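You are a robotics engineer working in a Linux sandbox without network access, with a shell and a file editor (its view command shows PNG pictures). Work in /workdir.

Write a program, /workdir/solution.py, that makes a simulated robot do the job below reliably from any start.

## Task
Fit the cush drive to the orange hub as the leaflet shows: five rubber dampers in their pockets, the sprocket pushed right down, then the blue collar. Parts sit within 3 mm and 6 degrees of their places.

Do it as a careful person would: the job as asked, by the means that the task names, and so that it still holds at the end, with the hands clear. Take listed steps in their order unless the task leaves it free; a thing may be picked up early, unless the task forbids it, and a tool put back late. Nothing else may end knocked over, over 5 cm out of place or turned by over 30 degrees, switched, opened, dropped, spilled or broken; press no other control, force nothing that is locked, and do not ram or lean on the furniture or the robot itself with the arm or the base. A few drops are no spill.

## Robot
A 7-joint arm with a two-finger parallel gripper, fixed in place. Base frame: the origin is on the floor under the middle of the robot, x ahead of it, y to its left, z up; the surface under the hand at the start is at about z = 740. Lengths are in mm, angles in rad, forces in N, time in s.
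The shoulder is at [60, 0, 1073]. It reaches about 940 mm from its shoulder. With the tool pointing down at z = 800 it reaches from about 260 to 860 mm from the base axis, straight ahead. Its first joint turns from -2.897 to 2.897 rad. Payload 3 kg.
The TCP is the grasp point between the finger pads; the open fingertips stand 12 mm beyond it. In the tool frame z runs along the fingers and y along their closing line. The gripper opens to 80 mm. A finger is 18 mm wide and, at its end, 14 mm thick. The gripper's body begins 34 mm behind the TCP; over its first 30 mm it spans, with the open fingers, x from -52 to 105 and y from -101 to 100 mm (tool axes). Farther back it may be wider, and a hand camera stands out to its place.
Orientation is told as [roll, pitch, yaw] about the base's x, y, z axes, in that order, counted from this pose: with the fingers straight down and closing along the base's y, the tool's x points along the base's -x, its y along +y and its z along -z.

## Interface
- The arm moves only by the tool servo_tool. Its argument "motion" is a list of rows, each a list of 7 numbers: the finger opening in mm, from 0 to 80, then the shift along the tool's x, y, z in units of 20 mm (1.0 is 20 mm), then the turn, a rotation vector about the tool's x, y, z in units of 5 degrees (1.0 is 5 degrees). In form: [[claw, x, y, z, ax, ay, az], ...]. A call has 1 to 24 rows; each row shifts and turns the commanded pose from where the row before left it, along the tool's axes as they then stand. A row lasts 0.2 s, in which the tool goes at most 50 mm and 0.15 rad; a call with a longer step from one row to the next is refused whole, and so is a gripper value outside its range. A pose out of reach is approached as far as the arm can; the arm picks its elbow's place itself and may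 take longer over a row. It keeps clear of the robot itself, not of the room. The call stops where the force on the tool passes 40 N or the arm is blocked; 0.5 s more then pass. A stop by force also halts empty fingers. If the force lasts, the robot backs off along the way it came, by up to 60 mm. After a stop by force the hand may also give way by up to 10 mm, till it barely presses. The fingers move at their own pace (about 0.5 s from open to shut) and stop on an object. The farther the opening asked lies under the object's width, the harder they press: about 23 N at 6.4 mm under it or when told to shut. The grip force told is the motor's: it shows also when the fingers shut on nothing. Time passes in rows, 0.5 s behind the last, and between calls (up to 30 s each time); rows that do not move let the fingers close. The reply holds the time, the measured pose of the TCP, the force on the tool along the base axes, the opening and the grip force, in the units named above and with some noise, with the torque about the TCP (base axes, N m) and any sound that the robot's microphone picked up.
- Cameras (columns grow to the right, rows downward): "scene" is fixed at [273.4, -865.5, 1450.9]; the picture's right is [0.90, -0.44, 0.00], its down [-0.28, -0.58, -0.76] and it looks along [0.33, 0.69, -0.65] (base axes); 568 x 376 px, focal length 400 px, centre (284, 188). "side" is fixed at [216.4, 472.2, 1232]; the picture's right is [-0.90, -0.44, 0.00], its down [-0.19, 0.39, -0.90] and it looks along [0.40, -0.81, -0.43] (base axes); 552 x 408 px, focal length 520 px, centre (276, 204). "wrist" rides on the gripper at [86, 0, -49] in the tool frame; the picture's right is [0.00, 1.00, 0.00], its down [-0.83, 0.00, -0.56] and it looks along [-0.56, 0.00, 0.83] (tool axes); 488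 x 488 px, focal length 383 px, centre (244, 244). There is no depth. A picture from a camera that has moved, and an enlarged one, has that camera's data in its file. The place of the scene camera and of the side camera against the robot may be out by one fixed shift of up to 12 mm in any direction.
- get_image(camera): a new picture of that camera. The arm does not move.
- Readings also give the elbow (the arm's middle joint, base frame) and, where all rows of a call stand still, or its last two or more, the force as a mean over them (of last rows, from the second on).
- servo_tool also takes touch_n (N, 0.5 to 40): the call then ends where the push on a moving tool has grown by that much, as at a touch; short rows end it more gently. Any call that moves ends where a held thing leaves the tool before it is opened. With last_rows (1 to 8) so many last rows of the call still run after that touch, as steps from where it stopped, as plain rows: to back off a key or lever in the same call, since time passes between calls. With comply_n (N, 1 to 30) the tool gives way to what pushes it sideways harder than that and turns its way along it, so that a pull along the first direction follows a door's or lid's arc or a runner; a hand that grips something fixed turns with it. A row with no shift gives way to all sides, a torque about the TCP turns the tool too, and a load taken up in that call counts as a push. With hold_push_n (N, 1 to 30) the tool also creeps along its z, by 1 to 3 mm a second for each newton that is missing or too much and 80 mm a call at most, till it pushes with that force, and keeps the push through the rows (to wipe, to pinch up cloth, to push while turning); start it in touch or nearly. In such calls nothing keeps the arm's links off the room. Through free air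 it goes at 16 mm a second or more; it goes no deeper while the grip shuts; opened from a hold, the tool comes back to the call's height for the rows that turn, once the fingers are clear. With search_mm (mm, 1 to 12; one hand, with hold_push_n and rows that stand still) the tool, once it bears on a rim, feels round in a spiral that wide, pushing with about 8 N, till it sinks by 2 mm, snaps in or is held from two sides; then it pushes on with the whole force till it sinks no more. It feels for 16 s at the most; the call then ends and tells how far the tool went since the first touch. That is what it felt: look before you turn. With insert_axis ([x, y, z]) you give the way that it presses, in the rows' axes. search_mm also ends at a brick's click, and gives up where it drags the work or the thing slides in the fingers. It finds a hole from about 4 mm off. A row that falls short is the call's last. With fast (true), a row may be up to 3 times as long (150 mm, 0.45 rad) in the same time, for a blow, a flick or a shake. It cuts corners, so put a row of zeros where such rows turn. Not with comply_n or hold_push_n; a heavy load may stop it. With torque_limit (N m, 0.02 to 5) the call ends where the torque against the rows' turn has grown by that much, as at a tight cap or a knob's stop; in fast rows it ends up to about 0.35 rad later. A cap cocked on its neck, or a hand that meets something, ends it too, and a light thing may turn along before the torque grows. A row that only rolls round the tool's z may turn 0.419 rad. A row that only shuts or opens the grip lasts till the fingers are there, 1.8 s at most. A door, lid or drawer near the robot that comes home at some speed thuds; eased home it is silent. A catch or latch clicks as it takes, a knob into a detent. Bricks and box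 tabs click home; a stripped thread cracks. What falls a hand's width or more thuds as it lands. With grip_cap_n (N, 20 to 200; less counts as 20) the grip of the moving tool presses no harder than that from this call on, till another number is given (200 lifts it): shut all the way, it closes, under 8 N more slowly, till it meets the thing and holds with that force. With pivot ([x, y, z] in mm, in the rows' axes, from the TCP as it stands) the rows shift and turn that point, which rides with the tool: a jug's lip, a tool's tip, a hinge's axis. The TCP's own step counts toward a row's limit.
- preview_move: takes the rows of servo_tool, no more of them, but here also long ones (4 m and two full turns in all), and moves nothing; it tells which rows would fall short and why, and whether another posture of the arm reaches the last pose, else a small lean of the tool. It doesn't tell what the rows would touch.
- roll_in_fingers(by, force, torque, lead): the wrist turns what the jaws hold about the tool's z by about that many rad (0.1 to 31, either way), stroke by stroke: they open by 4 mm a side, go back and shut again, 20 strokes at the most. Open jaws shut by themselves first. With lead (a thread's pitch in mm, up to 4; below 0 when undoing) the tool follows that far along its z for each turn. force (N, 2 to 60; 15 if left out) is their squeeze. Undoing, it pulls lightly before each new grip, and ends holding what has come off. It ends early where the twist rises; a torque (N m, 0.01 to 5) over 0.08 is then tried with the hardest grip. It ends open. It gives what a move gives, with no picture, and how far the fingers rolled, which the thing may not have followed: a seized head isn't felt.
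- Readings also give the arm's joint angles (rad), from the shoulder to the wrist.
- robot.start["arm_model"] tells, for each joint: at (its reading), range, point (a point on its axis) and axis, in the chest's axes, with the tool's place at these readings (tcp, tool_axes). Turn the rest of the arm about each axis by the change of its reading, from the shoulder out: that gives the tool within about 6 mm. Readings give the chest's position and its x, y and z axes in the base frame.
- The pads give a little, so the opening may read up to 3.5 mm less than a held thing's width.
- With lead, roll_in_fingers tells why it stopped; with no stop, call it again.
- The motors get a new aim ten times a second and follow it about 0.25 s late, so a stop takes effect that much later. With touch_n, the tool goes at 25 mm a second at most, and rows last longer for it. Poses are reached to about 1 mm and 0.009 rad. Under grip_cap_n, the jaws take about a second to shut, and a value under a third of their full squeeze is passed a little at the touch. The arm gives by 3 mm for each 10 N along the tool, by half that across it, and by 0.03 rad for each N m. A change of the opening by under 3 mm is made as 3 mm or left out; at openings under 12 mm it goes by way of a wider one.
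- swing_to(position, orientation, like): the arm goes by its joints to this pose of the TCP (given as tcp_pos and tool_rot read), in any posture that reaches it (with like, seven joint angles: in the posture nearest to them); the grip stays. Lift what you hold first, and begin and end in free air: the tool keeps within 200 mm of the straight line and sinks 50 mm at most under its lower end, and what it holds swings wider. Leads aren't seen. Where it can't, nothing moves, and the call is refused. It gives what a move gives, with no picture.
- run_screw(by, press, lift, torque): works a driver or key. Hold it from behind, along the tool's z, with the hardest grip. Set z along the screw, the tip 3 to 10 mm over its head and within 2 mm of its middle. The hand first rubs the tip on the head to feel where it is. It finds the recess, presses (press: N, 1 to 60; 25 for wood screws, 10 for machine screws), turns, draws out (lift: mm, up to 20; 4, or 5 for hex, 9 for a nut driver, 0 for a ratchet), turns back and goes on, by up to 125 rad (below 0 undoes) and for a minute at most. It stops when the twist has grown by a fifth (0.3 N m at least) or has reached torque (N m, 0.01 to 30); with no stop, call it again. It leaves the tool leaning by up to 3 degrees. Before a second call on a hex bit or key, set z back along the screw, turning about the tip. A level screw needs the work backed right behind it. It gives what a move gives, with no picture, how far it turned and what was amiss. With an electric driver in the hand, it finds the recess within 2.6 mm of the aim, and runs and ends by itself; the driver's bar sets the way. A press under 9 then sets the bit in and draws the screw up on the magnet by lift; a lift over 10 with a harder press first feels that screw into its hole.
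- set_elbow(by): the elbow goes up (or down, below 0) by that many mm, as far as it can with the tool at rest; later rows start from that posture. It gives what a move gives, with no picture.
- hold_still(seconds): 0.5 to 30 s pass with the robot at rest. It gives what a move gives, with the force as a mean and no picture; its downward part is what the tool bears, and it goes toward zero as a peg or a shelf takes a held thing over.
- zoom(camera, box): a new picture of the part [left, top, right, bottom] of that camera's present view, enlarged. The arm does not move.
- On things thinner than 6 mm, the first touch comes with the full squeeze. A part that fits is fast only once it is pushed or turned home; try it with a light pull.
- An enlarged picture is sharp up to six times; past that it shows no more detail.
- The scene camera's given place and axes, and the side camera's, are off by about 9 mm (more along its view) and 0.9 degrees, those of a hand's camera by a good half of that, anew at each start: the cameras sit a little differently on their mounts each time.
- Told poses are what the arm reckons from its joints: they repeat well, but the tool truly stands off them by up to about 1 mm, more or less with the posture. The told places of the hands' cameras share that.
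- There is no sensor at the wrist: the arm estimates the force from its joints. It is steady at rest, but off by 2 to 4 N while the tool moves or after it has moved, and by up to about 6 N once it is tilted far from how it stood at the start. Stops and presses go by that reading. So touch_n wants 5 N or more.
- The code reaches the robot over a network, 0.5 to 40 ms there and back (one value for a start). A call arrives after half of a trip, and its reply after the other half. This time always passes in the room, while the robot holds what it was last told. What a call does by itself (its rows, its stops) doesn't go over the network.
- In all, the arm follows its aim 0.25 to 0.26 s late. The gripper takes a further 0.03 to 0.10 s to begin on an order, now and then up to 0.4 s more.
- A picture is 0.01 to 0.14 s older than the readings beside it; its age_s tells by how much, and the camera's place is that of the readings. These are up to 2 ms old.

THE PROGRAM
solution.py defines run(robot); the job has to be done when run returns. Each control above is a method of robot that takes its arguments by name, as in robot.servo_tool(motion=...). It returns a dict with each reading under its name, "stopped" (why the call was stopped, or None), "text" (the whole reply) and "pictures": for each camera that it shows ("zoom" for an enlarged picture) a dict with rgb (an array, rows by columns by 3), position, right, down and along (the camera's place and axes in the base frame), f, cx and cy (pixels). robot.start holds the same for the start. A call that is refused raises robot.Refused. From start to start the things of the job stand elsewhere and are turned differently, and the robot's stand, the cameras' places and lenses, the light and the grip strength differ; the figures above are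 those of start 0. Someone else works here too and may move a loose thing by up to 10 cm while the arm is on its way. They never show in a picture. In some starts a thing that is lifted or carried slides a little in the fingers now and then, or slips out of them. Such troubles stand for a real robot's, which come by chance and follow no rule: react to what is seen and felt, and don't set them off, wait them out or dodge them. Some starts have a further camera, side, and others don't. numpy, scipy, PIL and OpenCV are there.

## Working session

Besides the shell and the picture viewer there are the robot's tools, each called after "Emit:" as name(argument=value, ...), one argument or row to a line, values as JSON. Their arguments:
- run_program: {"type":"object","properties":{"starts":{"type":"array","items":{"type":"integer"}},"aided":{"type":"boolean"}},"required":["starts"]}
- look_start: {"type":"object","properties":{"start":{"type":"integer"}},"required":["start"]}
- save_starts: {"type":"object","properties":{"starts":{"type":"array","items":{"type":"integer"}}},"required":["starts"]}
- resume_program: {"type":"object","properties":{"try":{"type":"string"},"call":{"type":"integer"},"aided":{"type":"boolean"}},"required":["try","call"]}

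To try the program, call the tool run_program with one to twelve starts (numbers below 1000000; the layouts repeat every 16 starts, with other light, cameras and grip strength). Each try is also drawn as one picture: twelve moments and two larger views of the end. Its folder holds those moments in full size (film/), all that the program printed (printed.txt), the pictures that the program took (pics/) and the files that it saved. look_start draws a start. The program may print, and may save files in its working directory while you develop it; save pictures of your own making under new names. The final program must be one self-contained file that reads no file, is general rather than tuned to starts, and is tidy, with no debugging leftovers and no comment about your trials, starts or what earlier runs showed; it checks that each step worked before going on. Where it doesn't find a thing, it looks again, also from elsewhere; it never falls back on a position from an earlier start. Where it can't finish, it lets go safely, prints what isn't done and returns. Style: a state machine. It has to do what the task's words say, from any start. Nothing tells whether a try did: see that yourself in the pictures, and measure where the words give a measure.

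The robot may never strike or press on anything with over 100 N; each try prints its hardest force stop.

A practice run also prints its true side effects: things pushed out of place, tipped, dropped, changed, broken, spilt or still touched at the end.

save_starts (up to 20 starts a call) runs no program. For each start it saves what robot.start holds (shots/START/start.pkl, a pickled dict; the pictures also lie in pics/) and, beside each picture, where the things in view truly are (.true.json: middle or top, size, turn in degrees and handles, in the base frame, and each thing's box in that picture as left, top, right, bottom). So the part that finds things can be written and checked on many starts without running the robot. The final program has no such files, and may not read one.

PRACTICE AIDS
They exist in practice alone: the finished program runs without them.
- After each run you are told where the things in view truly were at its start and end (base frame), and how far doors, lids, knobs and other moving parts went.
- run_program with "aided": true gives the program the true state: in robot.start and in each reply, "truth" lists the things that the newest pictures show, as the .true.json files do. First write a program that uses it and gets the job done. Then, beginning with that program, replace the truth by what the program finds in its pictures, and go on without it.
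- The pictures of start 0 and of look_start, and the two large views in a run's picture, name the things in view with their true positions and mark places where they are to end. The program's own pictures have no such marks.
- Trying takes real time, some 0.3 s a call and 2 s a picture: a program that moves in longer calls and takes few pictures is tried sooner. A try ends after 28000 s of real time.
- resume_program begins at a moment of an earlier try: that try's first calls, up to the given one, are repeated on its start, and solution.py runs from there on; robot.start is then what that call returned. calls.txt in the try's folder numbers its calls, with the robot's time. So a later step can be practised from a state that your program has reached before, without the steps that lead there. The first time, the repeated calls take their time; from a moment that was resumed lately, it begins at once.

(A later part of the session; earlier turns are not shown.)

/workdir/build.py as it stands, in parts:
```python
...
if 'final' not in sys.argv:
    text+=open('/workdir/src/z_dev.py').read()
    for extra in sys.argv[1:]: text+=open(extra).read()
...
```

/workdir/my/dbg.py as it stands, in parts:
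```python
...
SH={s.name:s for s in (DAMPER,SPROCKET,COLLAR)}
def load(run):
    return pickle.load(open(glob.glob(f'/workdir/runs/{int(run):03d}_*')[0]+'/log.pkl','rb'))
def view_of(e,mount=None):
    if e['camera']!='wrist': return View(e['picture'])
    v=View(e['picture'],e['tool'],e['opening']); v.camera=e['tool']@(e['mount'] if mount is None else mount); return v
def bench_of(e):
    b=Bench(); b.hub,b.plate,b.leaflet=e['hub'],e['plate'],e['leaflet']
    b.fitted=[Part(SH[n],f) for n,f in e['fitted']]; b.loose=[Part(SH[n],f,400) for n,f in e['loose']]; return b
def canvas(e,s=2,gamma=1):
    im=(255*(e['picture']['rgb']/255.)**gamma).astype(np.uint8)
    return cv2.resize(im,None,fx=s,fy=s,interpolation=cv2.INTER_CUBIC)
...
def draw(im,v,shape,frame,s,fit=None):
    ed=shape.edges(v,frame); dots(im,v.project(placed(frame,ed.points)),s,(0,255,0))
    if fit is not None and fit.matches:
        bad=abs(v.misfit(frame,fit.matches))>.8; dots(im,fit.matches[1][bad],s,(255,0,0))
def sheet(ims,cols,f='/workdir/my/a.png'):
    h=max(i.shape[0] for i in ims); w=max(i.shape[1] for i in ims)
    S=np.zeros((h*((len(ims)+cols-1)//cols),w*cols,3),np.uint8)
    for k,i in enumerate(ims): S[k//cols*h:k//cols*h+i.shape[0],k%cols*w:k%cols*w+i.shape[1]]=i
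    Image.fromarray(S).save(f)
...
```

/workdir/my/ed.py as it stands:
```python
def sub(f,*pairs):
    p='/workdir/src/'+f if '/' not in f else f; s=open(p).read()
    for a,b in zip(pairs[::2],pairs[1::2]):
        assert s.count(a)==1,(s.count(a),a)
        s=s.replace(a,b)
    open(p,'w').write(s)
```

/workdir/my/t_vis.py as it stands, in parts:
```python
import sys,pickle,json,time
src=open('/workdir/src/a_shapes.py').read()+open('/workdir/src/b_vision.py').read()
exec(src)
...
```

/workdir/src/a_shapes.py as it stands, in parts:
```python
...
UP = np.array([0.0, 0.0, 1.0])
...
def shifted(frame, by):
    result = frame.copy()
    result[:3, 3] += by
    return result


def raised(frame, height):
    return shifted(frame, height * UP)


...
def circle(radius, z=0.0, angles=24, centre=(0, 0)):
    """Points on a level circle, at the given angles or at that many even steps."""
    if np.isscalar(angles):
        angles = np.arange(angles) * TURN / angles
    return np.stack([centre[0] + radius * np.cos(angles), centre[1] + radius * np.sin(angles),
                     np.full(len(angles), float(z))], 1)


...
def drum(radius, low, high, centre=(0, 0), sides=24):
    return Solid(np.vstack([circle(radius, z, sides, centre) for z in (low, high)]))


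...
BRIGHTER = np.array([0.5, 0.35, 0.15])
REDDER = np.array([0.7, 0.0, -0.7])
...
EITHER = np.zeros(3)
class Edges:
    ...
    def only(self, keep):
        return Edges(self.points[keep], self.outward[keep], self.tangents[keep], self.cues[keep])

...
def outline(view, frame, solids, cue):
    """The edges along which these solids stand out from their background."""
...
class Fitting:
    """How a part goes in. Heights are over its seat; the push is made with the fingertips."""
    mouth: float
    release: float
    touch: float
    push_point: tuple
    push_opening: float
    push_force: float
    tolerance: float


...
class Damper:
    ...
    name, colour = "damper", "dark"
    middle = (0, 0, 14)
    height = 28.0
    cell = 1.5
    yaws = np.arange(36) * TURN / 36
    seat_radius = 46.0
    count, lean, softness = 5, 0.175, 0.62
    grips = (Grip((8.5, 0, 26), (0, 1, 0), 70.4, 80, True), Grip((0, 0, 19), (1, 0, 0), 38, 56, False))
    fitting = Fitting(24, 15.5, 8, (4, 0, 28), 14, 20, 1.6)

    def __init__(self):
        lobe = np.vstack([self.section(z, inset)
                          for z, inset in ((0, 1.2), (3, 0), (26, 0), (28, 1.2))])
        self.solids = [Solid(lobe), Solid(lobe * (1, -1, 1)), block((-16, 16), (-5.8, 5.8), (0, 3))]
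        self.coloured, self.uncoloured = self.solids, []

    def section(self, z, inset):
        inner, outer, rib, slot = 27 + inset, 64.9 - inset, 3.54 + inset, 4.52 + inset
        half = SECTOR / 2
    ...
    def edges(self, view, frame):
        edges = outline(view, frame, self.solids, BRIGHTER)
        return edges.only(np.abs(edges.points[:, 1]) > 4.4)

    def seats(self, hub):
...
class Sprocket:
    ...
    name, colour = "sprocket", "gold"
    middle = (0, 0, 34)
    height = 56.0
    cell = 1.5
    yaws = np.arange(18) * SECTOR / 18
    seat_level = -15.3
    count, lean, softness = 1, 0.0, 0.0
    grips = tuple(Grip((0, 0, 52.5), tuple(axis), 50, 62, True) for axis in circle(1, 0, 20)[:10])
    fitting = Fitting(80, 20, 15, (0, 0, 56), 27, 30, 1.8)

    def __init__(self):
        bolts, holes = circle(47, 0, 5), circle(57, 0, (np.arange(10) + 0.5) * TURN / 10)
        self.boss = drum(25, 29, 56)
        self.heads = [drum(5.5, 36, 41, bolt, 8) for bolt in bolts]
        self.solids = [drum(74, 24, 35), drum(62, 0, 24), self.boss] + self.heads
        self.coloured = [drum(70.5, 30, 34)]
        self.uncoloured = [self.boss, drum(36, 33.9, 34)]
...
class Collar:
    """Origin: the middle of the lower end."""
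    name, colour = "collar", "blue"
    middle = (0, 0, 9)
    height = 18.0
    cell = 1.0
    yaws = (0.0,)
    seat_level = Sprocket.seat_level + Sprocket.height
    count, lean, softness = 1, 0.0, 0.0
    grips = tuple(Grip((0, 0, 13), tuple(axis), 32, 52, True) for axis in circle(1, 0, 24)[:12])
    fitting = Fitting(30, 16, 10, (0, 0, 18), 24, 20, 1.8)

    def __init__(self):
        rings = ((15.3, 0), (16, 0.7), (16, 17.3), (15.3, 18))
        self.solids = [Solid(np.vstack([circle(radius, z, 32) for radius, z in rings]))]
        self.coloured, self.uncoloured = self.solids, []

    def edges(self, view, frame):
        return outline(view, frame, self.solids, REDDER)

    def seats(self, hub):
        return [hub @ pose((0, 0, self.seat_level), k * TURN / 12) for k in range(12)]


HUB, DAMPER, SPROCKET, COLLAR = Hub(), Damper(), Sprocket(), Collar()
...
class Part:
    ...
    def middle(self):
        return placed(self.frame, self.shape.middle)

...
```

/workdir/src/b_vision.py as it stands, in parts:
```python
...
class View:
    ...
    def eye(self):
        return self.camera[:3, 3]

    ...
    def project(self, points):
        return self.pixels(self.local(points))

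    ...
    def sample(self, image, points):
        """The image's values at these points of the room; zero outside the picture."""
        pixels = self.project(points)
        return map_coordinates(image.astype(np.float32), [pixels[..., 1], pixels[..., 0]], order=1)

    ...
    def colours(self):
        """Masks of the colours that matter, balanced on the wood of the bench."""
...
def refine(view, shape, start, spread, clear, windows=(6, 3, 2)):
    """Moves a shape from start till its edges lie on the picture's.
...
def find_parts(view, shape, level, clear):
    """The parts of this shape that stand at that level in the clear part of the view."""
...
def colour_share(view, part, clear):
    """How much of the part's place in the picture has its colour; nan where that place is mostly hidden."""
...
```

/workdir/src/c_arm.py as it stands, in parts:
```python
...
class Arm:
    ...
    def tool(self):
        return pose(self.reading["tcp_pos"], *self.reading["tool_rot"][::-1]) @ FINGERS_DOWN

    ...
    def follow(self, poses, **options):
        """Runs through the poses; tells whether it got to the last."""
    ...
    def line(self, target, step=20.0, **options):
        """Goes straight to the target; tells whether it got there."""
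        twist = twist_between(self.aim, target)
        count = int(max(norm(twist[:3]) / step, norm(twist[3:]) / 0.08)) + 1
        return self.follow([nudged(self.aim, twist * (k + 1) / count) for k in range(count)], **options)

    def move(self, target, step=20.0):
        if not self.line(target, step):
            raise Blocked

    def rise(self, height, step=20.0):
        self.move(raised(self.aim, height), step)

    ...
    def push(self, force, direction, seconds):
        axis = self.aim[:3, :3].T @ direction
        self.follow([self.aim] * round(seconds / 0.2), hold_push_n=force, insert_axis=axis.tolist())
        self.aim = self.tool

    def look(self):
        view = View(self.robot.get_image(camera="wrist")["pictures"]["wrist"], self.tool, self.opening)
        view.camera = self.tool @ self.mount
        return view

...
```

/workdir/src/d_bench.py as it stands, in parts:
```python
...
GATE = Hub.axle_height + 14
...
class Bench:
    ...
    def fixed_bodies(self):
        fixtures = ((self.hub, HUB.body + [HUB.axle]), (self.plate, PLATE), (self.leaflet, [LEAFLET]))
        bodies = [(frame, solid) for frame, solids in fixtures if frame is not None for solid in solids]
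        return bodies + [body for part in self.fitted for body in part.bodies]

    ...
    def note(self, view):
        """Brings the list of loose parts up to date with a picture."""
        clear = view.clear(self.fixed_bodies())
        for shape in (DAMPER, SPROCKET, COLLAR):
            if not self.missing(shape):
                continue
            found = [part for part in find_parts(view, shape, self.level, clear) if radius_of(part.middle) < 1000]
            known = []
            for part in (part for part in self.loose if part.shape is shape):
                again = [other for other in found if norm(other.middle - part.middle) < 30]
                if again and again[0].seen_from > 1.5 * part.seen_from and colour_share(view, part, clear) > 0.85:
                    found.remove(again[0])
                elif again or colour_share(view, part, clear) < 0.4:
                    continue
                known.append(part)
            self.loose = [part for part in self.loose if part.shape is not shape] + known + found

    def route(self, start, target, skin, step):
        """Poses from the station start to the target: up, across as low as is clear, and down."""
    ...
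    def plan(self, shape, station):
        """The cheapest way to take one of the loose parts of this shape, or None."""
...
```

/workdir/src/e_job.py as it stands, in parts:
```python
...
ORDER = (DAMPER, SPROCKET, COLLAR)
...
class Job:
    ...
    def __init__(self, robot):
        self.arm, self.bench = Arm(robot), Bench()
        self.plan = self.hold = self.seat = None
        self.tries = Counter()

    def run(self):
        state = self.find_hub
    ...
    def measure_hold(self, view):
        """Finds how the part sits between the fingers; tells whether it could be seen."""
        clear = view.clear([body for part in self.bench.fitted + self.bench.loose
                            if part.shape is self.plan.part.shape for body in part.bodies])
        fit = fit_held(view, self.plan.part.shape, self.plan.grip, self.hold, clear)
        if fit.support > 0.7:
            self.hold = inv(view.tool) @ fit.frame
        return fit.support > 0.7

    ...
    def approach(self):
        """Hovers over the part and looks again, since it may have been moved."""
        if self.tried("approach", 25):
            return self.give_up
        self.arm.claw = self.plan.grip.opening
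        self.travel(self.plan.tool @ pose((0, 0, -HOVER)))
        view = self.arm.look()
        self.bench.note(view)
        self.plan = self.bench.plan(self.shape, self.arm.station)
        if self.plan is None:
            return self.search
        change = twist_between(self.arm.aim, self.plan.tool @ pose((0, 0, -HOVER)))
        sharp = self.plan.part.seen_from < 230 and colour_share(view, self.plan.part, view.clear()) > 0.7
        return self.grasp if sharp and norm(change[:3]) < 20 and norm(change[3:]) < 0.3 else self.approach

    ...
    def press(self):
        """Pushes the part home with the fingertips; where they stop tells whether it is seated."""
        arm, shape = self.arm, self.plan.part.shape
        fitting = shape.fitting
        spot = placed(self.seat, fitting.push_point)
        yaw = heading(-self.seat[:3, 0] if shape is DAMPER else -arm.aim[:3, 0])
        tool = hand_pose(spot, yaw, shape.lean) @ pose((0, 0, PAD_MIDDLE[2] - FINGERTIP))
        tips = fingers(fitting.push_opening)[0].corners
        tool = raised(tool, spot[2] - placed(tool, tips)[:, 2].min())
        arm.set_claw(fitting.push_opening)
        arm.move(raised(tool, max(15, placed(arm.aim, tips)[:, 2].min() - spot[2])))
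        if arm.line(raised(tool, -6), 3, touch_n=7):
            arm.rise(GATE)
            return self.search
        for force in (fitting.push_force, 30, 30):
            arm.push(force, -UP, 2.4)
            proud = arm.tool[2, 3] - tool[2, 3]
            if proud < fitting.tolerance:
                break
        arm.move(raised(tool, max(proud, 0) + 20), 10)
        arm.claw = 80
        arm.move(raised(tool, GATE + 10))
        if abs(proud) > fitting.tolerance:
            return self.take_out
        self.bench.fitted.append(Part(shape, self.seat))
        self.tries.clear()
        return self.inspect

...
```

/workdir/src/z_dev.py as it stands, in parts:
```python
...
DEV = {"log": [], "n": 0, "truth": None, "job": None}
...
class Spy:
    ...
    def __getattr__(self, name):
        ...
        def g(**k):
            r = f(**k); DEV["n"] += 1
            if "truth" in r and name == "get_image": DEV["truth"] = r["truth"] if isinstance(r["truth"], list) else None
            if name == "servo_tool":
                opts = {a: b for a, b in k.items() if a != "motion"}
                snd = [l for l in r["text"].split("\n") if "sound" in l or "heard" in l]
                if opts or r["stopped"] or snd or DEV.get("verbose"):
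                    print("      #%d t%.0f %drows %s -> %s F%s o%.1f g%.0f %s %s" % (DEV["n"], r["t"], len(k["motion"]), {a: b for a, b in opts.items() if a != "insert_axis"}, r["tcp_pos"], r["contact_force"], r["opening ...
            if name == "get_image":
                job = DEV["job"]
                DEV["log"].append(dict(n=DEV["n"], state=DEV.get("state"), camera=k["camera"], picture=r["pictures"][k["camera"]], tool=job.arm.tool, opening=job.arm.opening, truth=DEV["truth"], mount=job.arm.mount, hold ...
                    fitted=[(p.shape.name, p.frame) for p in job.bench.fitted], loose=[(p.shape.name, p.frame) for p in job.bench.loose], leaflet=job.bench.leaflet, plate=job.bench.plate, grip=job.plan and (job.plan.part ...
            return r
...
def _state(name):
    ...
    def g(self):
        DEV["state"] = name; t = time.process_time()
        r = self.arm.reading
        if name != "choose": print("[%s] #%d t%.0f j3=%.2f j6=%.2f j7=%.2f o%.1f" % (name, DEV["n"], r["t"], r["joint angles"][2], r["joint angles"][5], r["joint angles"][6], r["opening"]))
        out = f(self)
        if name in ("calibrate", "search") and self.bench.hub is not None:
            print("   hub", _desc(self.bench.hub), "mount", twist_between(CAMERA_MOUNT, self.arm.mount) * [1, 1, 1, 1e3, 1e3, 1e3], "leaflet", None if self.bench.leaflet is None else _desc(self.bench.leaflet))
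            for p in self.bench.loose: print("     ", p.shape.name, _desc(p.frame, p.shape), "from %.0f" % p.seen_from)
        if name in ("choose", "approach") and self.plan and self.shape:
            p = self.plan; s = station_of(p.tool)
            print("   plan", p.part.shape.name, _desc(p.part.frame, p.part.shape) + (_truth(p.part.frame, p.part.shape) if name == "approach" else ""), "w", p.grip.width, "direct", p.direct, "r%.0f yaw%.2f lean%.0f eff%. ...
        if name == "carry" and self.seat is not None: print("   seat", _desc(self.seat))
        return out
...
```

```bash
cd /workdir; sed -n 9,200p runs/011_start3/printed.txt | cut -c1-200 | grep -v "^\[\(inspect\|insert\|press\|grasp\)" | tail -60; echo =====;  sed -n 9,300p runs/011_start4/printed.txt | cut -c1-200 | grep  "held\|hold_push\|hub \|collar" | head -50
```

```text
   seat [ 627.5 -226.6  804.3] y-36.1 t0.0
[set_aside] #69 t109 j3=0.32 j6=0.96 j7=-2.81 o66.6
   held sup1.00 vis0.84 [ 517.1 -433.9  783.8] y122.1 t0.3 | true [517.0, -434.0, 784.0] y122.0 t0 d [0.1 0.  0.  0.  0.  0.1]
      #74 t120 4rows {'touch_n': 6} -> [511.7, -426.2, 768.8] F[-1.0, -0.2, 2.2] o66.6 g31 stopped in row 4: the force on the tool changed by as much as was aske 
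   plan damper [ 516.8 -433.9  754.3] y122.1 t0.0 w 70.4 direct True r622 yaw-0.25 lean5 eff0.4 cpu0.2
[approach] #76 t122 j3=-0.40 j6=0.53 j7=-0.01 o79.5
   plan damper [ 516.9 -433.3  753.1] y122.3 t0.1 | true [517.0, -434.0, 754.0] y122.0 t0 w 70.4 direct True r621 yaw-0.25 lean5 eff0.4 cpu0.4
      #81 t127 9rows {'touch_n': 8} -> [511.7, -426.2, 768.2] F[-2.0, 0.7, 1.4] o79.5 g0  
   held sup1.00 vis0.84 [ 517.2 -434.3  794.5] y122.3 t0.4 | true [517.0, -435.0, 795.0] y122.0 t0 d [-0.7  0.1 -0.6 -0.3 -0.3  0. ]
[carry] #84 t130 j3=-0.38 j6=0.52 j7=-0.02 o66.6
   held sup0.64 vis0.72 [ 626.9 -226.2  918.4] y-36.2 t0.3 | true [627.0, -227.0, 919.0] y-36.0 t0 d [-0.1 -0.1  0.1  0.1 -0.2 -0.1]
   seat [ 627.5 -226.6  804.3] y-36.1 t0.0
[set_aside] #87 t137 j3=0.32 j6=0.95 j7=-2.81 o66.6
   held sup1.00 vis0.84 [ 517.4 -434.7  784. ] y122.4 t0.3 | true [517.0, -435.0, 784.0] y123.0 t0 d [0.1 0.  0.  0.1 0.1 0.1]
      #92 t148 4rows {'touch_n': 6} -> [511.9, -426.7, 768.1] F[0.6, -0.9, 0.3] o66.6 g31  
   plan damper [ 516.8 -433.9  754.3] y122.1 t0.0 w 70.4 direct True r622 yaw-0.25 lean5 eff0.4 cpu0.2
[approach] #94 t150 j3=-0.41 j6=0.53 j7=-0.00 o79.5
   plan damper [ 516.8 -434.1  754.1] y122.0 t0.0 | true [517.0, -435.0, 754.0] y122.0 t0 w 70.4 direct True r622 yaw-0.26 lean5 eff0.4 cpu0.4
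      #99 t155 9rows {'touch_n': 8} -> [512.1, -426.3, 768.8] F[0.4, -0.4, -0.1] o79.5 g0  
   held sup1.00 vis0.84 [ 517.3 -434.3  793.7] y122.0 t0.4 | true [517.0, -435.0, 794.0] y122.0 t0 d [-0.5  0.3  0.3 -0.3 -0.3  0. ]
[carry] #102 t158 j3=-0.39 j6=0.52 j7=-0.01 o66.6
   held sup0.63 vis0.74 [ 627.3 -226.6  918.1] y-36.1 t0.4 | true [627.0, -227.0, 918.0] y-36.0 t0 d [-0.1 -0.1  0.  -0.  -0.3 -0.1]
   seat [ 627.5 -226.6  804.3] y-36.1 t0.0
[set_aside] #105 t165 j3=0.32 j6=0.96 j7=-2.81 o66.6
   held sup1.00 vis0.84 [ 517.6 -433.8  783.6] y122.4 t0.1 | true [517.0, -434.0, 784.0] y123.0 t0 d [0.1 0.  0.  0.1 0.1 0.1]
      #110 t176 4rows {'touch_n': 6} -> [512.6, -426.0, 768.9] F[-1.0, -0.2, 1.9] o66.6 g30 stopped in row 4: the force on the tool changed by as much as was aske 
   plan damper [ 516.8 -433.9  754.3] y122.1 t0.0 w 70.4 direct True r622 yaw-0.25 lean5 eff0.4 cpu0.2
[approach] #112 t178 j3=-0.41 j6=0.54 j7=-0.01 o79.5
   plan damper [ 517.4 -433.7  754.6] y122.2 t0.1 | true [517.0, -434.0, 754.0] y122.0 t0 w 70.4 direct True r622 yaw-0.25 lean5 eff0.4 cpu0.4
      #117 t184 9rows {'touch_n': 8} -> [512.3, -426.8, 768.8] F[-2.1, 0.1, -0.8] o79.5 g0  
   held sup1.00 vis0.85 [ 517.2 -433.6  793.9] y122.4 t0.3 | true [517.0, -434.0, 794.0] y123.0 t0 d [-0.2  0.   1.1 -0.  -0.3 -0.3]
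[carry] #120 t186 j3=-0.39 j6=0.51 j7=-0.02 o66.6
   held sup0.67 vis0.74 [ 627.8 -225.9  917.6] y-36.3 t0.4 | true [628.0, -227.0, 918.0] y-36.0 t0 d [-0.1 -0.1  0.1 -0.1 -0.3 -0.2]
   seat [ 627.5 -226.6  804.3] y-36.1 t0.0
[set_aside] #123 t194 j3=0.31 j6=0.96 j7=-2.80 o66.6
   held sup1.00 vis0.85 [ 516.8 -434.5  784.2] y122.4 t0.3 | true [516.0, -435.0, 785.0] y123.0 t0 d [ 0.1 -0.   0.  -0.1  0.2 -0.1]
      #128 t204 4rows {'touch_n': 6} -> [512.0, -426.0, 769.1] F[-0.7, -0.7, 0.6] o66.6 g31  
   plan damper [ 516.8 -433.9  754.3] y122.1 t0.0 w 70.4 direct True r622 yaw-0.25 lean5 eff0.4 cpu0.3
[approach] #130 t206 j3=-0.41 j6=0.53 j7=-0.00 o79.5
   plan damper [ 516.7 -433.4  753.3] y122.0 t0.0 | true [516.0, -434.0, 754.0] y122.0 t0 w 70.4 direct True r621 yaw-0.26 lean5 eff0.4 cpu0.5
      #135 t211 9rows {'touch_n': 8} -> [512.3, -426.1, 768.5] F[-0.8, -1.0, 0.7] o79.5 g0  
   held sup1.00 vis0.84 [ 517.2 -434.1  793.6] y122.0 t0.3 | true [517.0, -434.0, 794.0] y122.0 t0 d [-0.4  0.2 -0.4 -0.2 -0.2  0.1]
[carry] #138 t214 j3=-0.39 j6=0.52 j7=-0.01 o66.6
   held sup0.64 vis0.72 [ 626.8 -226.7  918.9] y-36.2 t0.2 | true [627.0, -227.0, 919.0] y-36.0 t0 d [-0.1 -0.1  0.1  0.1 -0.2 -0.1]
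   seat [ 627.5 -226.6  804.3] y-36.1 t0.0
[set_aside] #141 t221 j3=0.32 j6=0.95 j7=-2.82 o66.6
   held sup1.00 vis0.84 [ 517.4 -434.4  784.2] y122.1 t0.2 | true [517.0, -435.0, 785.0] y122.0 t0 d [ 0.  -0.   0.   0.1 -0.   0.1]
      #147 t233 4rows {'touch_n': 6} -> [512.0, -426.5, 768.4] F[-0.1, -1.1, 0.0] o66.6 g31  
   plan damper [ 516.8 -433.9  754.3] y122.1 t0.0 w 70.4 direct True r622 yaw-0.25 lean5 eff0.4 cpu0.2
[approach] #149 t235 j3=-0.29 j6=0.51 j7=0.09 o79.5
   plan damper [ 516.5 -433.8  753.8] y122.1 t0.0 | true [516.0, -434.0, 754.0] y122.0 t0 w 70.4 direct True r621 yaw-0.25 lean5 eff0.4 cpu0.4
      #154 t240 9rows {'touch_n': 8} -> [512.4, -426.7, 768.5] F[-0.5, 1.0, 2.9] o79.5 g0  
   held sup1.00 vis0.84 [ 516.  -433.8  794.2] y122.1 t0.4 | true [516.0, -434.0, 795.0] y122.0 t0 d [-0.5  0.2  0.1 -0.2 -0.3 -0. ]
[carry] #157 t243 j3=-0.28 j6=0.49 j7=0.07 o66.6
   held sup0.65 vis0.73 [ 628.2 -226.3  918.1] y-35.9 t0.4 | true [628.0, -227.0, 918.0] y-36.0 t0 d [-0.1 -0.1  0.1  0.1 -0.2 -0. ]
   seat [ 627.5 -226.6  804.3] y-36.1 t0.0
[set_aside] #160 t250 j3=0.46 j6=0.96 j7=-2.77 o66.6
[give_up] #160 t250 j3=0.46 j6=0.96 j7=-2.77 o66.6
Not fitted: 4 x damper, 1 x sprocket, 1 x collar
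calls 160 real 118 sim 250.3
=====
   hub [ 590.1 -200.3  824.8] y71.8 t0.0 mount [ 0.7  2.7 -7.8  2.2 -5.3 -3.6] leaflet [ 806.1 -176.3  740.8] y-3.8 t0.0
      collar [ 545.2 -551.4  749.3] y0.0 t0.0 from 584
   held sup0.91 vis0.82 [441.1  33.7 794.3] y-45.1 t0.4 | true [441.0, 33.0, 794.0] y-45.0 t0 d [-0.2 -0.   0.6  0.  -0.4  0.1]
   held sup0.77 vis0.77 [ 575.3 -244.3  919.2] y-108.1 t0.1 | true [575.0, -244.0, 919.0] y-108.0 t1 d [-0. -0.  0.  0. -0. -0.]
   hub refit sup1.00 vis1.00 [-0.3 -0.2 -0.1 -0.   0.   0. ]
      #47 t71 12rows {'hold_push_n': 20} -> [574.2, -250.1, 844.8] F[-4.1, 3.2, 19.9] o13.9 g1  
   held sup0.85 vis0.79 [639.4  35.7 794. ] y102.2 t0.3 | true [639.0, 35.0, 793.0] y103.0 t0 d [-0.  -0.2  0.1  0.2 -0.2  0.2]
   held sup0.69 vis0.72 [ 627.5 -226.4  918.4] y-36.3 t0.3 | true [627.0, -227.0, 918.0] y-36.0 t0 d [-0.   0.   0.1  0.  -0.2 -0. ]
   held sup1.00 vis0.83 [634.8  80.8 784.4] y102.3 t0.2 | true [635.0, 80.0, 784.0] y103.0 t0 d [ 0.2 -0.   0.  -0.   0.2 -0. ]
   held sup0.91 vis0.83 [634.6  80.2 793.8] y101.9 t0.5 | true [634.0, 80.0, 794.0] y102.0 t0 d [ 0.1 -1.   0.   0.4 -0.2 -0. ]
   held sup0.69 vis0.72 [ 627.2 -227.4  918.1] y-36.3 t0.5 | true [627.0, -228.0, 918.0] y-36.0 t0 d [-0.1 -0.1  0.1 -0.  -0.4 -0.2]
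   held sup1.00 vis0.83 [634.5  79.9 784.3] y102.3 t0.2 | true [634.0, 80.0, 784.0] y103.0 t0 d [ 0.2 -0.   0.   0.  -0.1 -0. ]
   held sup0.92 vis0.83 [633.8  79.6 794.3] y101.7 t0.3 | true [634.0, 80.0, 794.0] y102.0 t0 d [-0.4  0.   0.1 -0.1 -0.3  0.1]
   held sup0.70 vis0.73 [ 627.1 -227.3  918.8] y-36.1 t0.2 | true [627.0, -227.0, 918.0] y-36.0 t0 d [-0.  -0.1  0.1 -0.  -0.1 -0.2]
   held sup1.00 vis0.83 [634.4  81.  784.8] y102.3 t0.4 | true [634.0, 81.0, 784.0] y103.0 t1 d [ 0.2 -0.   0.  -0.1  0.2 -0.1]
   held sup0.92 vis0.83 [634.3  80.7 794.2] y101.7 t0.4 | true [634.0, 80.0, 794.0] y102.0 t0 d [-0.3  0.3 -0.1 -0.2 -0.3  0.3]
   held sup0.71 vis0.72 [ 627.5 -227.6  917.9] y-36.1 t0.1 | true [627.0, -228.0, 918.0] y-36.0 t1 d [-0.1 -0.1  0.1 -0.1 -0.2 -0.2]
   hub refit sup1.00 vis0.57 [ 0.2  0.1  0.   0.  -0.   0. ]
      #125 t206 12rows {'hold_push_n': 20} -> [633.1, -231.9, 844.9] F[-3.3, 0.6, 18.2] o13.9 g0  
   held sup0.89 vis0.51 [461.1 -98.7 794.7] y88.0 t0.4 | true [461.0, -99.0, 794.0] y88.0 t0 d [ 0.1  0.3  0.5  0.1 -0.4  0.1]
   held sup1.00 vis0.57 [575.  125.4 785.9] y179.3 t0.3 | true [575.0, 126.0, 785.0] y180.0 t0 d [-0.  -0.   0.   0.1  0.1  0.1]
   held sup1.00 vis0.84 [574.8 124.5 794.7] y179.1 t0.2 | true [575.0, 125.0, 794.0] y179.0 t0 d [-0.5 -0.2  0.2  0.1 -0.2 -0. ]
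   held sup0.99 vis0.62 [ 575.5 -156.4  920.2] y107.9 t0.2 | true [576.0, -156.0, 920.0] y108.0 t0 d [-0.1 -0.   0.1 -0.   0.1 -0.1]
   hub refit sup1.00 vis0.64 [-0.3  0.3 -0.   0.   0.  -0. ]
      #164 t265 12rows {'hold_push_n': 20} -> [574.1, -149.9, 844.9] F[-6.8, 1.5, 20.2] o13.9 g1  
   held sup0.89 vis0.71 [527.1 -74.3 794.5] y5.0 t0.3 | true [527.0, -74.0, 794.0] y5.0 t0 d [ 0.   0.1  0.   0.3 -0.2  0.1]
   held sup1.00 vis0.71 [589.5  20.9 784.2] y-163.6 t0.2 | true [589.0, 21.0, 784.0] y-163.0 t0 d [ 0.1 -0.   0.  -0.   0.  -0. ]
   held sup1.00 vis0.85 [589.9  20.9 794.2] y-163.6 t0.3 | true [590.0, 21.0, 794.0] y-163.0 t0 d [-0.2  0.4 -0.  -0.2 -0.3  0.2]
   held sup0.99 vis0.67 [ 544.4 -200.7  917.9] y179.7 t0.3 | true [544.0, -201.0, 918.0] y180.0 t1 d [-0.  -0.   0.   0.1  0.1  0.1]
   hub refit sup1.00 vis0.24 [-0.1 -0.2 -0.   0.   0.   0. ]
      #202 t320 12rows {'hold_push_n': 20} -> [537.4, -200.6, 844.8] F[-5.7, 1.4, 19.5] o13.6 g1  
   held sup0.94 vis0.76 [ 692.7 -189.4  794.5] y179.4 t0.4 | true [693.0, -190.0, 794.0] y179.0 t0 d [ 0.2 -0.2 -0.2 -0.1 -0.3 -0.2]
   held sup1.00 vis0.76 [589.8  20.8 785.8] y168.0 t0.1 | true [590.0, 21.0, 785.0] y168.0 t0 d [ 0.  0. -0. -0. -0. -0.]
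   held sup1.00 vis0.83 [589.4  20.8 794.5] y168.0 t0.1 | true [589.0, 21.0, 794.0] y168.0 t0 d [-0.  -0.2  0.5 -0.  -0.1 -0. ]
   held sup1.00 vis0.62 [ 626.6 -173.4  919.5] y35.8 t0.1 | true [627.0, -174.0, 919.0] y36.0 t0 d [-0.2 -0.   0.1 -0.   0.1 -0. ]
   hub refit sup1.00 vis0.23 [ 0.2  0.5 -0.   0.  -0.  -0. ]
      #238 t370 12rows {'hold_push_n': 20} -> [632.5, -169.2, 844.7] F[-6.3, 2.9, 18.8] o13.9 g0  
   held sup0.99 vis0.87 [ 591.6 -389.5  808.1] y59.2 t0.0 | true [591.0, -390.0, 808.0] y113.0 t0 d [-0.  -0.7 -0.2  0.1 -0.1 -0. ]
   held sup1.00 vis0.87 [ 590.4 -199.4  932.8] y71.8 t0.1 | true [590.0, -200.0, 932.0] y126.0 t0 d [ 0.  0. -0. -0. -0. -0.]
   hub refit sup0.00 vis0.00 [0. 0. 0. 0. 0. 0.]
      #262 t406 12rows {'hold_push_n': 30} -> [591.0, -200.7, 877.0] F[-9.9, 3.6, 28.4] o27.6 g2  
   plan collar [ 543.2 -551.9  749.2] y0.0 t0.0 w 32 direct True r734 yaw-1.50 lean-0 eff0.0 cpu0.5
   plan collar [ 544.7 -549.3  749.5] y0.0 t0.0 | true [545.0, -550.0, 749.0] y95.0 t0 w 32 direct True r733 yaw-1.51 lean-0 eff0.0 cpu0.5
   plan collar [ 544.7 -549.5  749.5] y0.0 t0.0 | true [545.0, -550.0, 749.0] y95.0 t0 w 32 direct True r733 yaw-1.51 lean-0 eff0.0 cpu0.5
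   plan collar [ 544.7 -549.6  749.5] y0.0 t0.0 | true [545.0, -550.0, 749.0] y95.0 t0 w 32 direct True r733 yaw-1.51 lean-0 eff0.0 cpu0.5
   plan collar [ 544.7 -549.5  749.5] y0.0 t0.0 | true [545.0, -550.0, 749.0] y95.0 t0 w 32 direct True r733 yaw-1.51 lean-0 eff0.0 cpu0.4
   plan collar [ 544.7 -549.5  749.6] y0.0 t0.0 | true [545.0, -550.0, 749.0] y95.0 t0 w 32 direct True r733 yaw-1.51 lean-0 eff0.0 cpu0.5
   plan collar [ 544.7 -549.5  749.5] y0.0 t0.0 | true [545.0, -550.0, 749.0] y95.0 t0 w 32 direct True r733 yaw-1.51 lean-0 eff0.0 cpu0.5
   plan collar [ 544.8 -549.6  749.5] y0.0 t0.0 | true [545.0, -550.0, 749.0] y95.0 t0 w 32 direct True r733 yaw-1.51 lean-0 eff0.0 cpu0.4
   plan collar [ 545.  -549.5  749.5] y0.0 t0.0 | true [545.0, -550.0, 749.0] y95.0 t0 w 32 direct True r733 yaw-1.51 lean-0 eff0.0 cpu0.4
```

```bash
cd /workdir; python3 - <<'E'
import re
s=open('my/dbg.py').read()
s=s.replace("""def load(run):
    return pickle.load(open(glob.glob(f'/workdir/runs/{int(run):03d}_*')[0]+'/log.pkl','rb'))""","""def load(run,start=None):
    return pickle.load(open(glob.glob(f'/workdir/runs/{int(run):03d}_start{"*" if start is None else start}')[0]+'/log.pkl','rb'))""")
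open('my/dbg.py','w').write(s)
E
cat > my/t1.py <<'E'
from dbg import *
ims=[]
L=load(11,3); e=[e for e in L if e['state']=='carry'][1]
v=view_of(e); b=bench_of(e); sh=DAMPER; g=sh.grips[e['grip'][1]]
clear=v.clear([bd for p in b.fitted+b.loose if p.shape is sh for bd in p.bodies])
sq=np.eye(4); sq[:3,:3]-=np.outer(g.axis,g.axis)*sh.softness*(1-v.opening/g.width)
f=refine(v,sh,v.tool@e['hold']@sq,(3,3,3,.1,.1,.1),clear,(12,6,3,2,2))
im=canvas(e,2,0.7); ims.append(im.copy()); draw(im,v,sh,f.frame,2,f); ims.append(im); print(f.support)
L=load(11,4); e=L[-2]; v=view_of(e); b=bench_of(e)
p=[p for p in b.loose if p.shape is COLLAR][0]
print(colour_share(v,p,v.clear()), norm(p.middle-v.eye))
im=canvas(e,2); ims.append(im.copy()); m=cv2.resize(v.colours['blue'].astype(np.uint8),None,fx=2,fy=2)>0; im[m]=(255,0,255); ims.append(im)
sheet(ims,2)
E
cd my; python3 t1.py
```

```text
0.6395348837209303
0.5859728506787331 159.3414820064807
```

View /workdir/my/a.png

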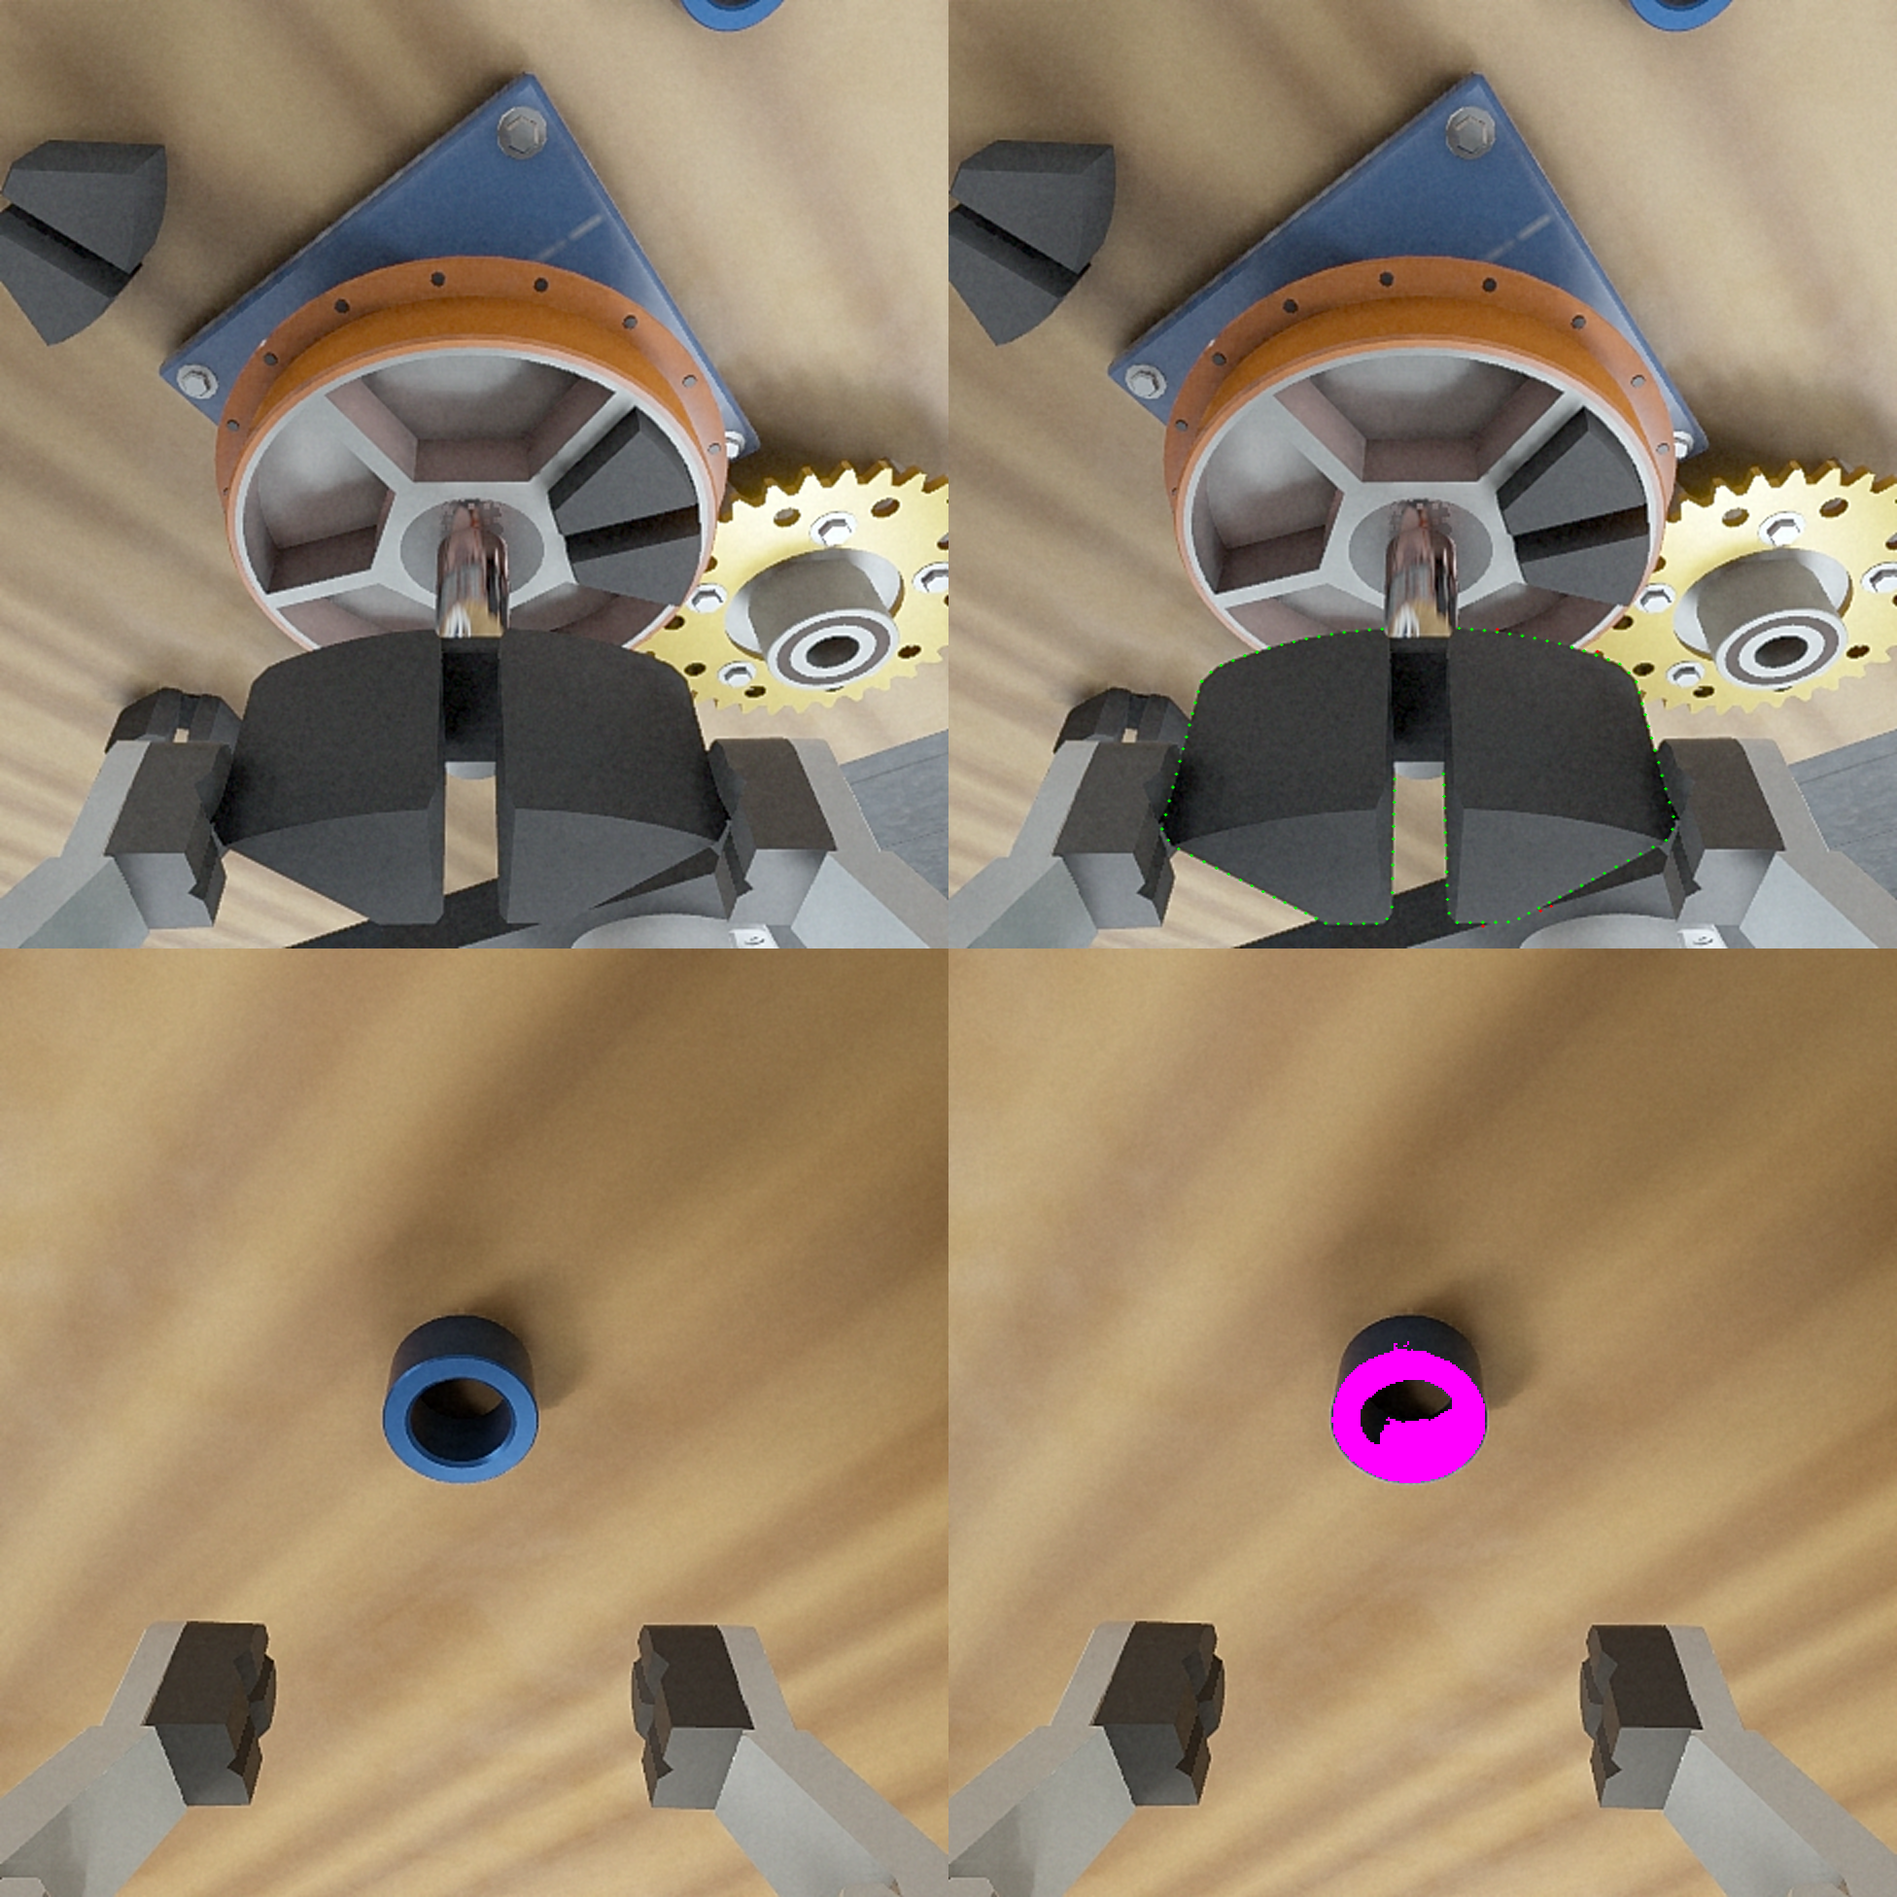

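```bash
cd /workdir; sed -n 213,219p runs/011_start1/calls.txt | cut -c1-600; ls runs/011_start1/pics | head; ls runs/011_start1/film
```

```text
213 313.8 s servo_tool
214 316.0 s servo_tool
215 318.9 s servo_tool
216 319.8 s servo_tool
217 320.9 s servo_tool
218 322.0 s servo_tool
219 323.9 s servo_tool
000_scene.json
000_scene.png
000_side.json
000_side.png
000_wrist.json
000_wrist.png
001_scene.json
001_scene.png
002_side.json
002_side.png
00_0s.png
01_19s.png
02_50s.png
03_69s.png
04_95s.png
05_119s.png
06_158s.png
07_201s.png
08_254s.png
09_299s.png
10_375s.png
11_451s.png
```

```bash
cd /workdir; cat > my/e1.py <<'E'
from ed import sub
sub('a_shapes.py',
"""        edges = outline(view, frame, self.solids, BRIGHTER)
        return edges.only(np.abs(edges.points[:, 1]) > 4.4)""",
"""        edges = outline(view, frame, self.solids, BRIGHTER)
        edges.cues = np.where(edges.points[:, 2:] > 27.5, EITHER, edges.cues)
        return edges.only(np.abs(edges.points[:, 1]) > 4.4)""",
"""    fitting = Fitting(24, 15.5, 8, (4, 0, 28), 14, 20, 1.6)""","""    fitting = Fitting(24, 15.5, 8, (4, 0, 28), 14)""",
"""    fitting = Fitting(80, 20, 15, (0, 0, 56), 27, 30, 1.8)""","""    fitting = Fitting(80, 20, 15, (0, 0, 56), 27)""",
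"""    fitting = Fitting(30, 16, 10, (0, 0, 18), 24, 20, 1.8)""","""    fitting = Fitting(30, 16, 10, (0, 0, 18), 24)""",
"""    push_opening: float
    push_force: float
    tolerance: float
""","""    push_opening: float
""",
"""        self.coloured, self.uncoloured = self.solids, []

    def edges(self, view, frame):
        return outline(view, frame, self.solids, REDDER)""",
"""        self.coloured, self.uncoloured = [drum(16, 14, 18)], [drum(8, 17.9, 18)]

    def edges(self, view, frame):
        return outline(view, frame, self.solids, REDDER)""",
)
sub('d_bench.py',
"""        \"\"\"Brings the list of loose parts up to date with a picture.\"\"\"
        clear = view.clear(self.fixed_bodies())
""","""        \"\"\"Brings the list of loose parts up to date with a picture, and gives those found in it.\"\"\"
        clear, before = view.clear(self.fixed_bodies()), self.loose
""",
"""            self.loose = [part for part in self.loose if part.shape is not shape] + known + found
""","""            self.loose = [part for part in self.loose if part.shape is not shape] + known + found
        return [part for part in self.loose if part not in before]
""")
sub('c_arm.py',
"""        self.follow([self.aim] * round(seconds / 0.2), hold_push_n=force, insert_axis=axis.tolist())
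        self.aim = self.tool
""","""        self.follow([self.aim] * round(seconds / 0.2), hold_push_n=force, insert_axis=axis.tolist())
        self.aim = pressed = self.tool
        self.line(shifted(pressed, -15 * direction), 5)
        return pressed
""")
sub('e_job.py',
"""        view = self.arm.look()
        self.bench.note(view)
        self.plan = self.bench.plan(self.shape, self.arm.station)
        if self.plan is None:""","""        found = self.bench.note(self.arm.look())
        self.plan = self.bench.plan(self.shape, self.arm.station)
        if self.plan is None:""",
"""        sharp = self.plan.part.seen_from < 230 and colour_share(view, self.plan.part, view.clear()) > 0.7
""","""        sharp = self.plan.part in found and self.plan.part.seen_from < 230
""",
"""        if arm.line(raised(tool, -6), 3, touch_n=7):
            arm.rise(GATE)
            return self.search
        for force in (fitting.push_force, 30, 30):
            arm.push(force, -UP, 2.4)
            proud = arm.tool[2, 3] - tool[2, 3]
            if proud < fitting.tolerance:
                break
        arm.move(raised(tool, max(proud, 0) + 20), 10)
        arm.claw = 80
        arm.move(raised(tool, GATE + 10))
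        if abs(proud) > fitting.tolerance:
            return self.take_out
""","""        datum, tolerance = (np.median(self.stops), 1.8) if self.stops else (0.0, 2.5)
        for force in (20, 28):
            if arm.line(raised(tool, -6), 3, touch_n=7):
                arm.rise(GATE)
                return self.search
            stop = arm.push(force, -UP, 2.4)[2, 3] - tool[2, 3]
            if stop < datum + tolerance:
                break
        arm.move(raised(tool, max(stop, 0) + 20), 10)
        arm.claw = 80
        arm.move(raised(tool, GATE + 10))
        if abs(stop - datum) > tolerance:
            return self.take_out
        self.stops.append(stop)
""",
"""        self.tries = Counter()
""","""        self.tries = Counter()
        self.stops = []
""",
"fit.support > 0.7:","fit.support > 0.62:","return fit.support > 0.7","return fit.support > 0.62")
sub('z_dev.py',"""        if name == "carry" and self.seat is not None:""","""        if name == "press": print("   stops", np.array(self.stops))
        if name == "carry" and self.seat is not None:""",
"""            if name == "get_image":
                job""","""            if name == "get_image" and DEV.get("state") in ("search", "after_drop") and DEV["truth"]:
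                for t in DEV["truth"]:
                    if t.get("tilt", 0) > 4 and any(s.name in t["name"] for s in ORDER): print("      TILTED", t["name"], t["centre"], t["yaw"], t["tilt"])
            if name == "get_image":
                job""")
E
cd my; python3 e1.py; cd ..; python3 build.py; cat my/t_vis.py | head -50
```

```text
1450 lines
import sys,pickle,json,time
src=open('/workdir/src/a_shapes.py').read()+open('/workdir/src/b_vision.py').read()
exec(src)
from PIL import Image
np.set_printoptions(precision=2,suppress=True,linewidth=200)
for i in range(16):
    r=pickle.load(open(f'/workdir/shots/{i}/start.pkl','rb'))
    out=[]
    for cam in ('scene','side','wrist'):
        v=View(r['pictures'][cam]); out.append([c[:2].round().astype(int).tolist() for c in hub_candidates(v,824)])
    tool=pose(r['tcp_pos'],*r['tool_rot'][::-1])@FINGERS_DOWN
    v=View(r['pictures']['wrist'],tool,80); hub=pose(np.append(out[0][0],824)); t=time.time()
    lf=find_leaflet([View(r['pictures']['scene'])],hub,740); lw=find_leaflet([v],hub,740)
    print(i,out,[None if l is None else (l[:2,3].round().tolist(),int(np.degrees(heading(l[:3,0])))) for l in (lf,lw)])
    th=json.load(open(f'/workdir/shots/{i}/pics/000_wrist.true.json'))['things']
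    clear=v.clear([(hub,s) for s in HUB.body]+([] if lf is None else [(lf,LEAFLET)]))
    s=''
    for sh in (DAMPER,SPROCKET,COLLAR):
        for p in find_parts(v,sh,740,clear):
            b=min(th,key=lambda t:norm(np.array(t['centre'][:2])-p.middle[:2]))
            s+=' %s %.0f,%.0f'%(sh.name[0],norm(np.array(b['centre'][:2])-p.middle[:2]),np.degrees(wrapped(heading(p.frame[:3,0])-np.radians(b['yaw']))))
    print('      ',s,'| boxed',''.join(t['name'][0] for t in th if 'box' in t),'%.1fs'%(time.time()-t))
```

```bash
cd /workdir; cat > my/t_find.py <<'E'
from dbg import *
import sys,collections
shape=SH[sys.argv[1]]
res=collections.Counter()
for d in sorted(glob.glob('/workdir/runs/*/log.pkl')):
    if int(d.split('/')[-2][:3])<int(sys.argv[2]): continue
    L=pickle.load(open(d,'rb')); last=L[-1]; line=''
    for e in L:
        if e['camera']!='wrist' or e['hold'] is not None or not e['truth'] or e['hub'] is None: continue
        early=e['state'] in('survey','calibrate')
        v=view_of(e,last['mount']); b=bench_of(e)
        if early: b.hub,b.plate,b.leaflet=last['hub'],last['plate'],last['leaflet']
        clear=v.clear(b.fixed_bodies())
        th=[t for t in e['truth'] if shape.name in t['name'] and t['centre'][2]<780]
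        found=find_parts(v,shape,b.level,clear)
        for t in th:
            c=np.array(t['centre']); px=v.project(c)
            if (px<25).any() or (px>463).any() or v.sample(clear,c+circle(20)).mean()<.9: continue
            f=[p for p in found if norm(p.middle[:2]-c[:2])<8]
            res['hit' if f else 'miss']+=1
            if not f: line+=' miss#%d@%.0f'%(e['n'],norm(c-v.eye))
        for p in found:
            if all(norm(p.middle[:2]-t['centre'][:2])>8 for t in th): res['false']+=1; line+=' FALSE#%d%s'%(e['n'],p.middle.round())
    print(d.split('/')[-2],line)
print(res)
E
cd my; python3 t_find.py collar 9; python3 t_find.py damper 9
```

```text
009_start0 
011_start1  miss#81@582
011_start2  miss#43@567
011_start3 
011_start4  miss#167@542
Counter({'hit': 51, 'miss': 3})
009_start0  miss#20@340
011_start1 
011_start2 
011_start3  miss#18@340
011_start4  miss#28@202
Counter({'hit': 123, 'miss': 3})
```

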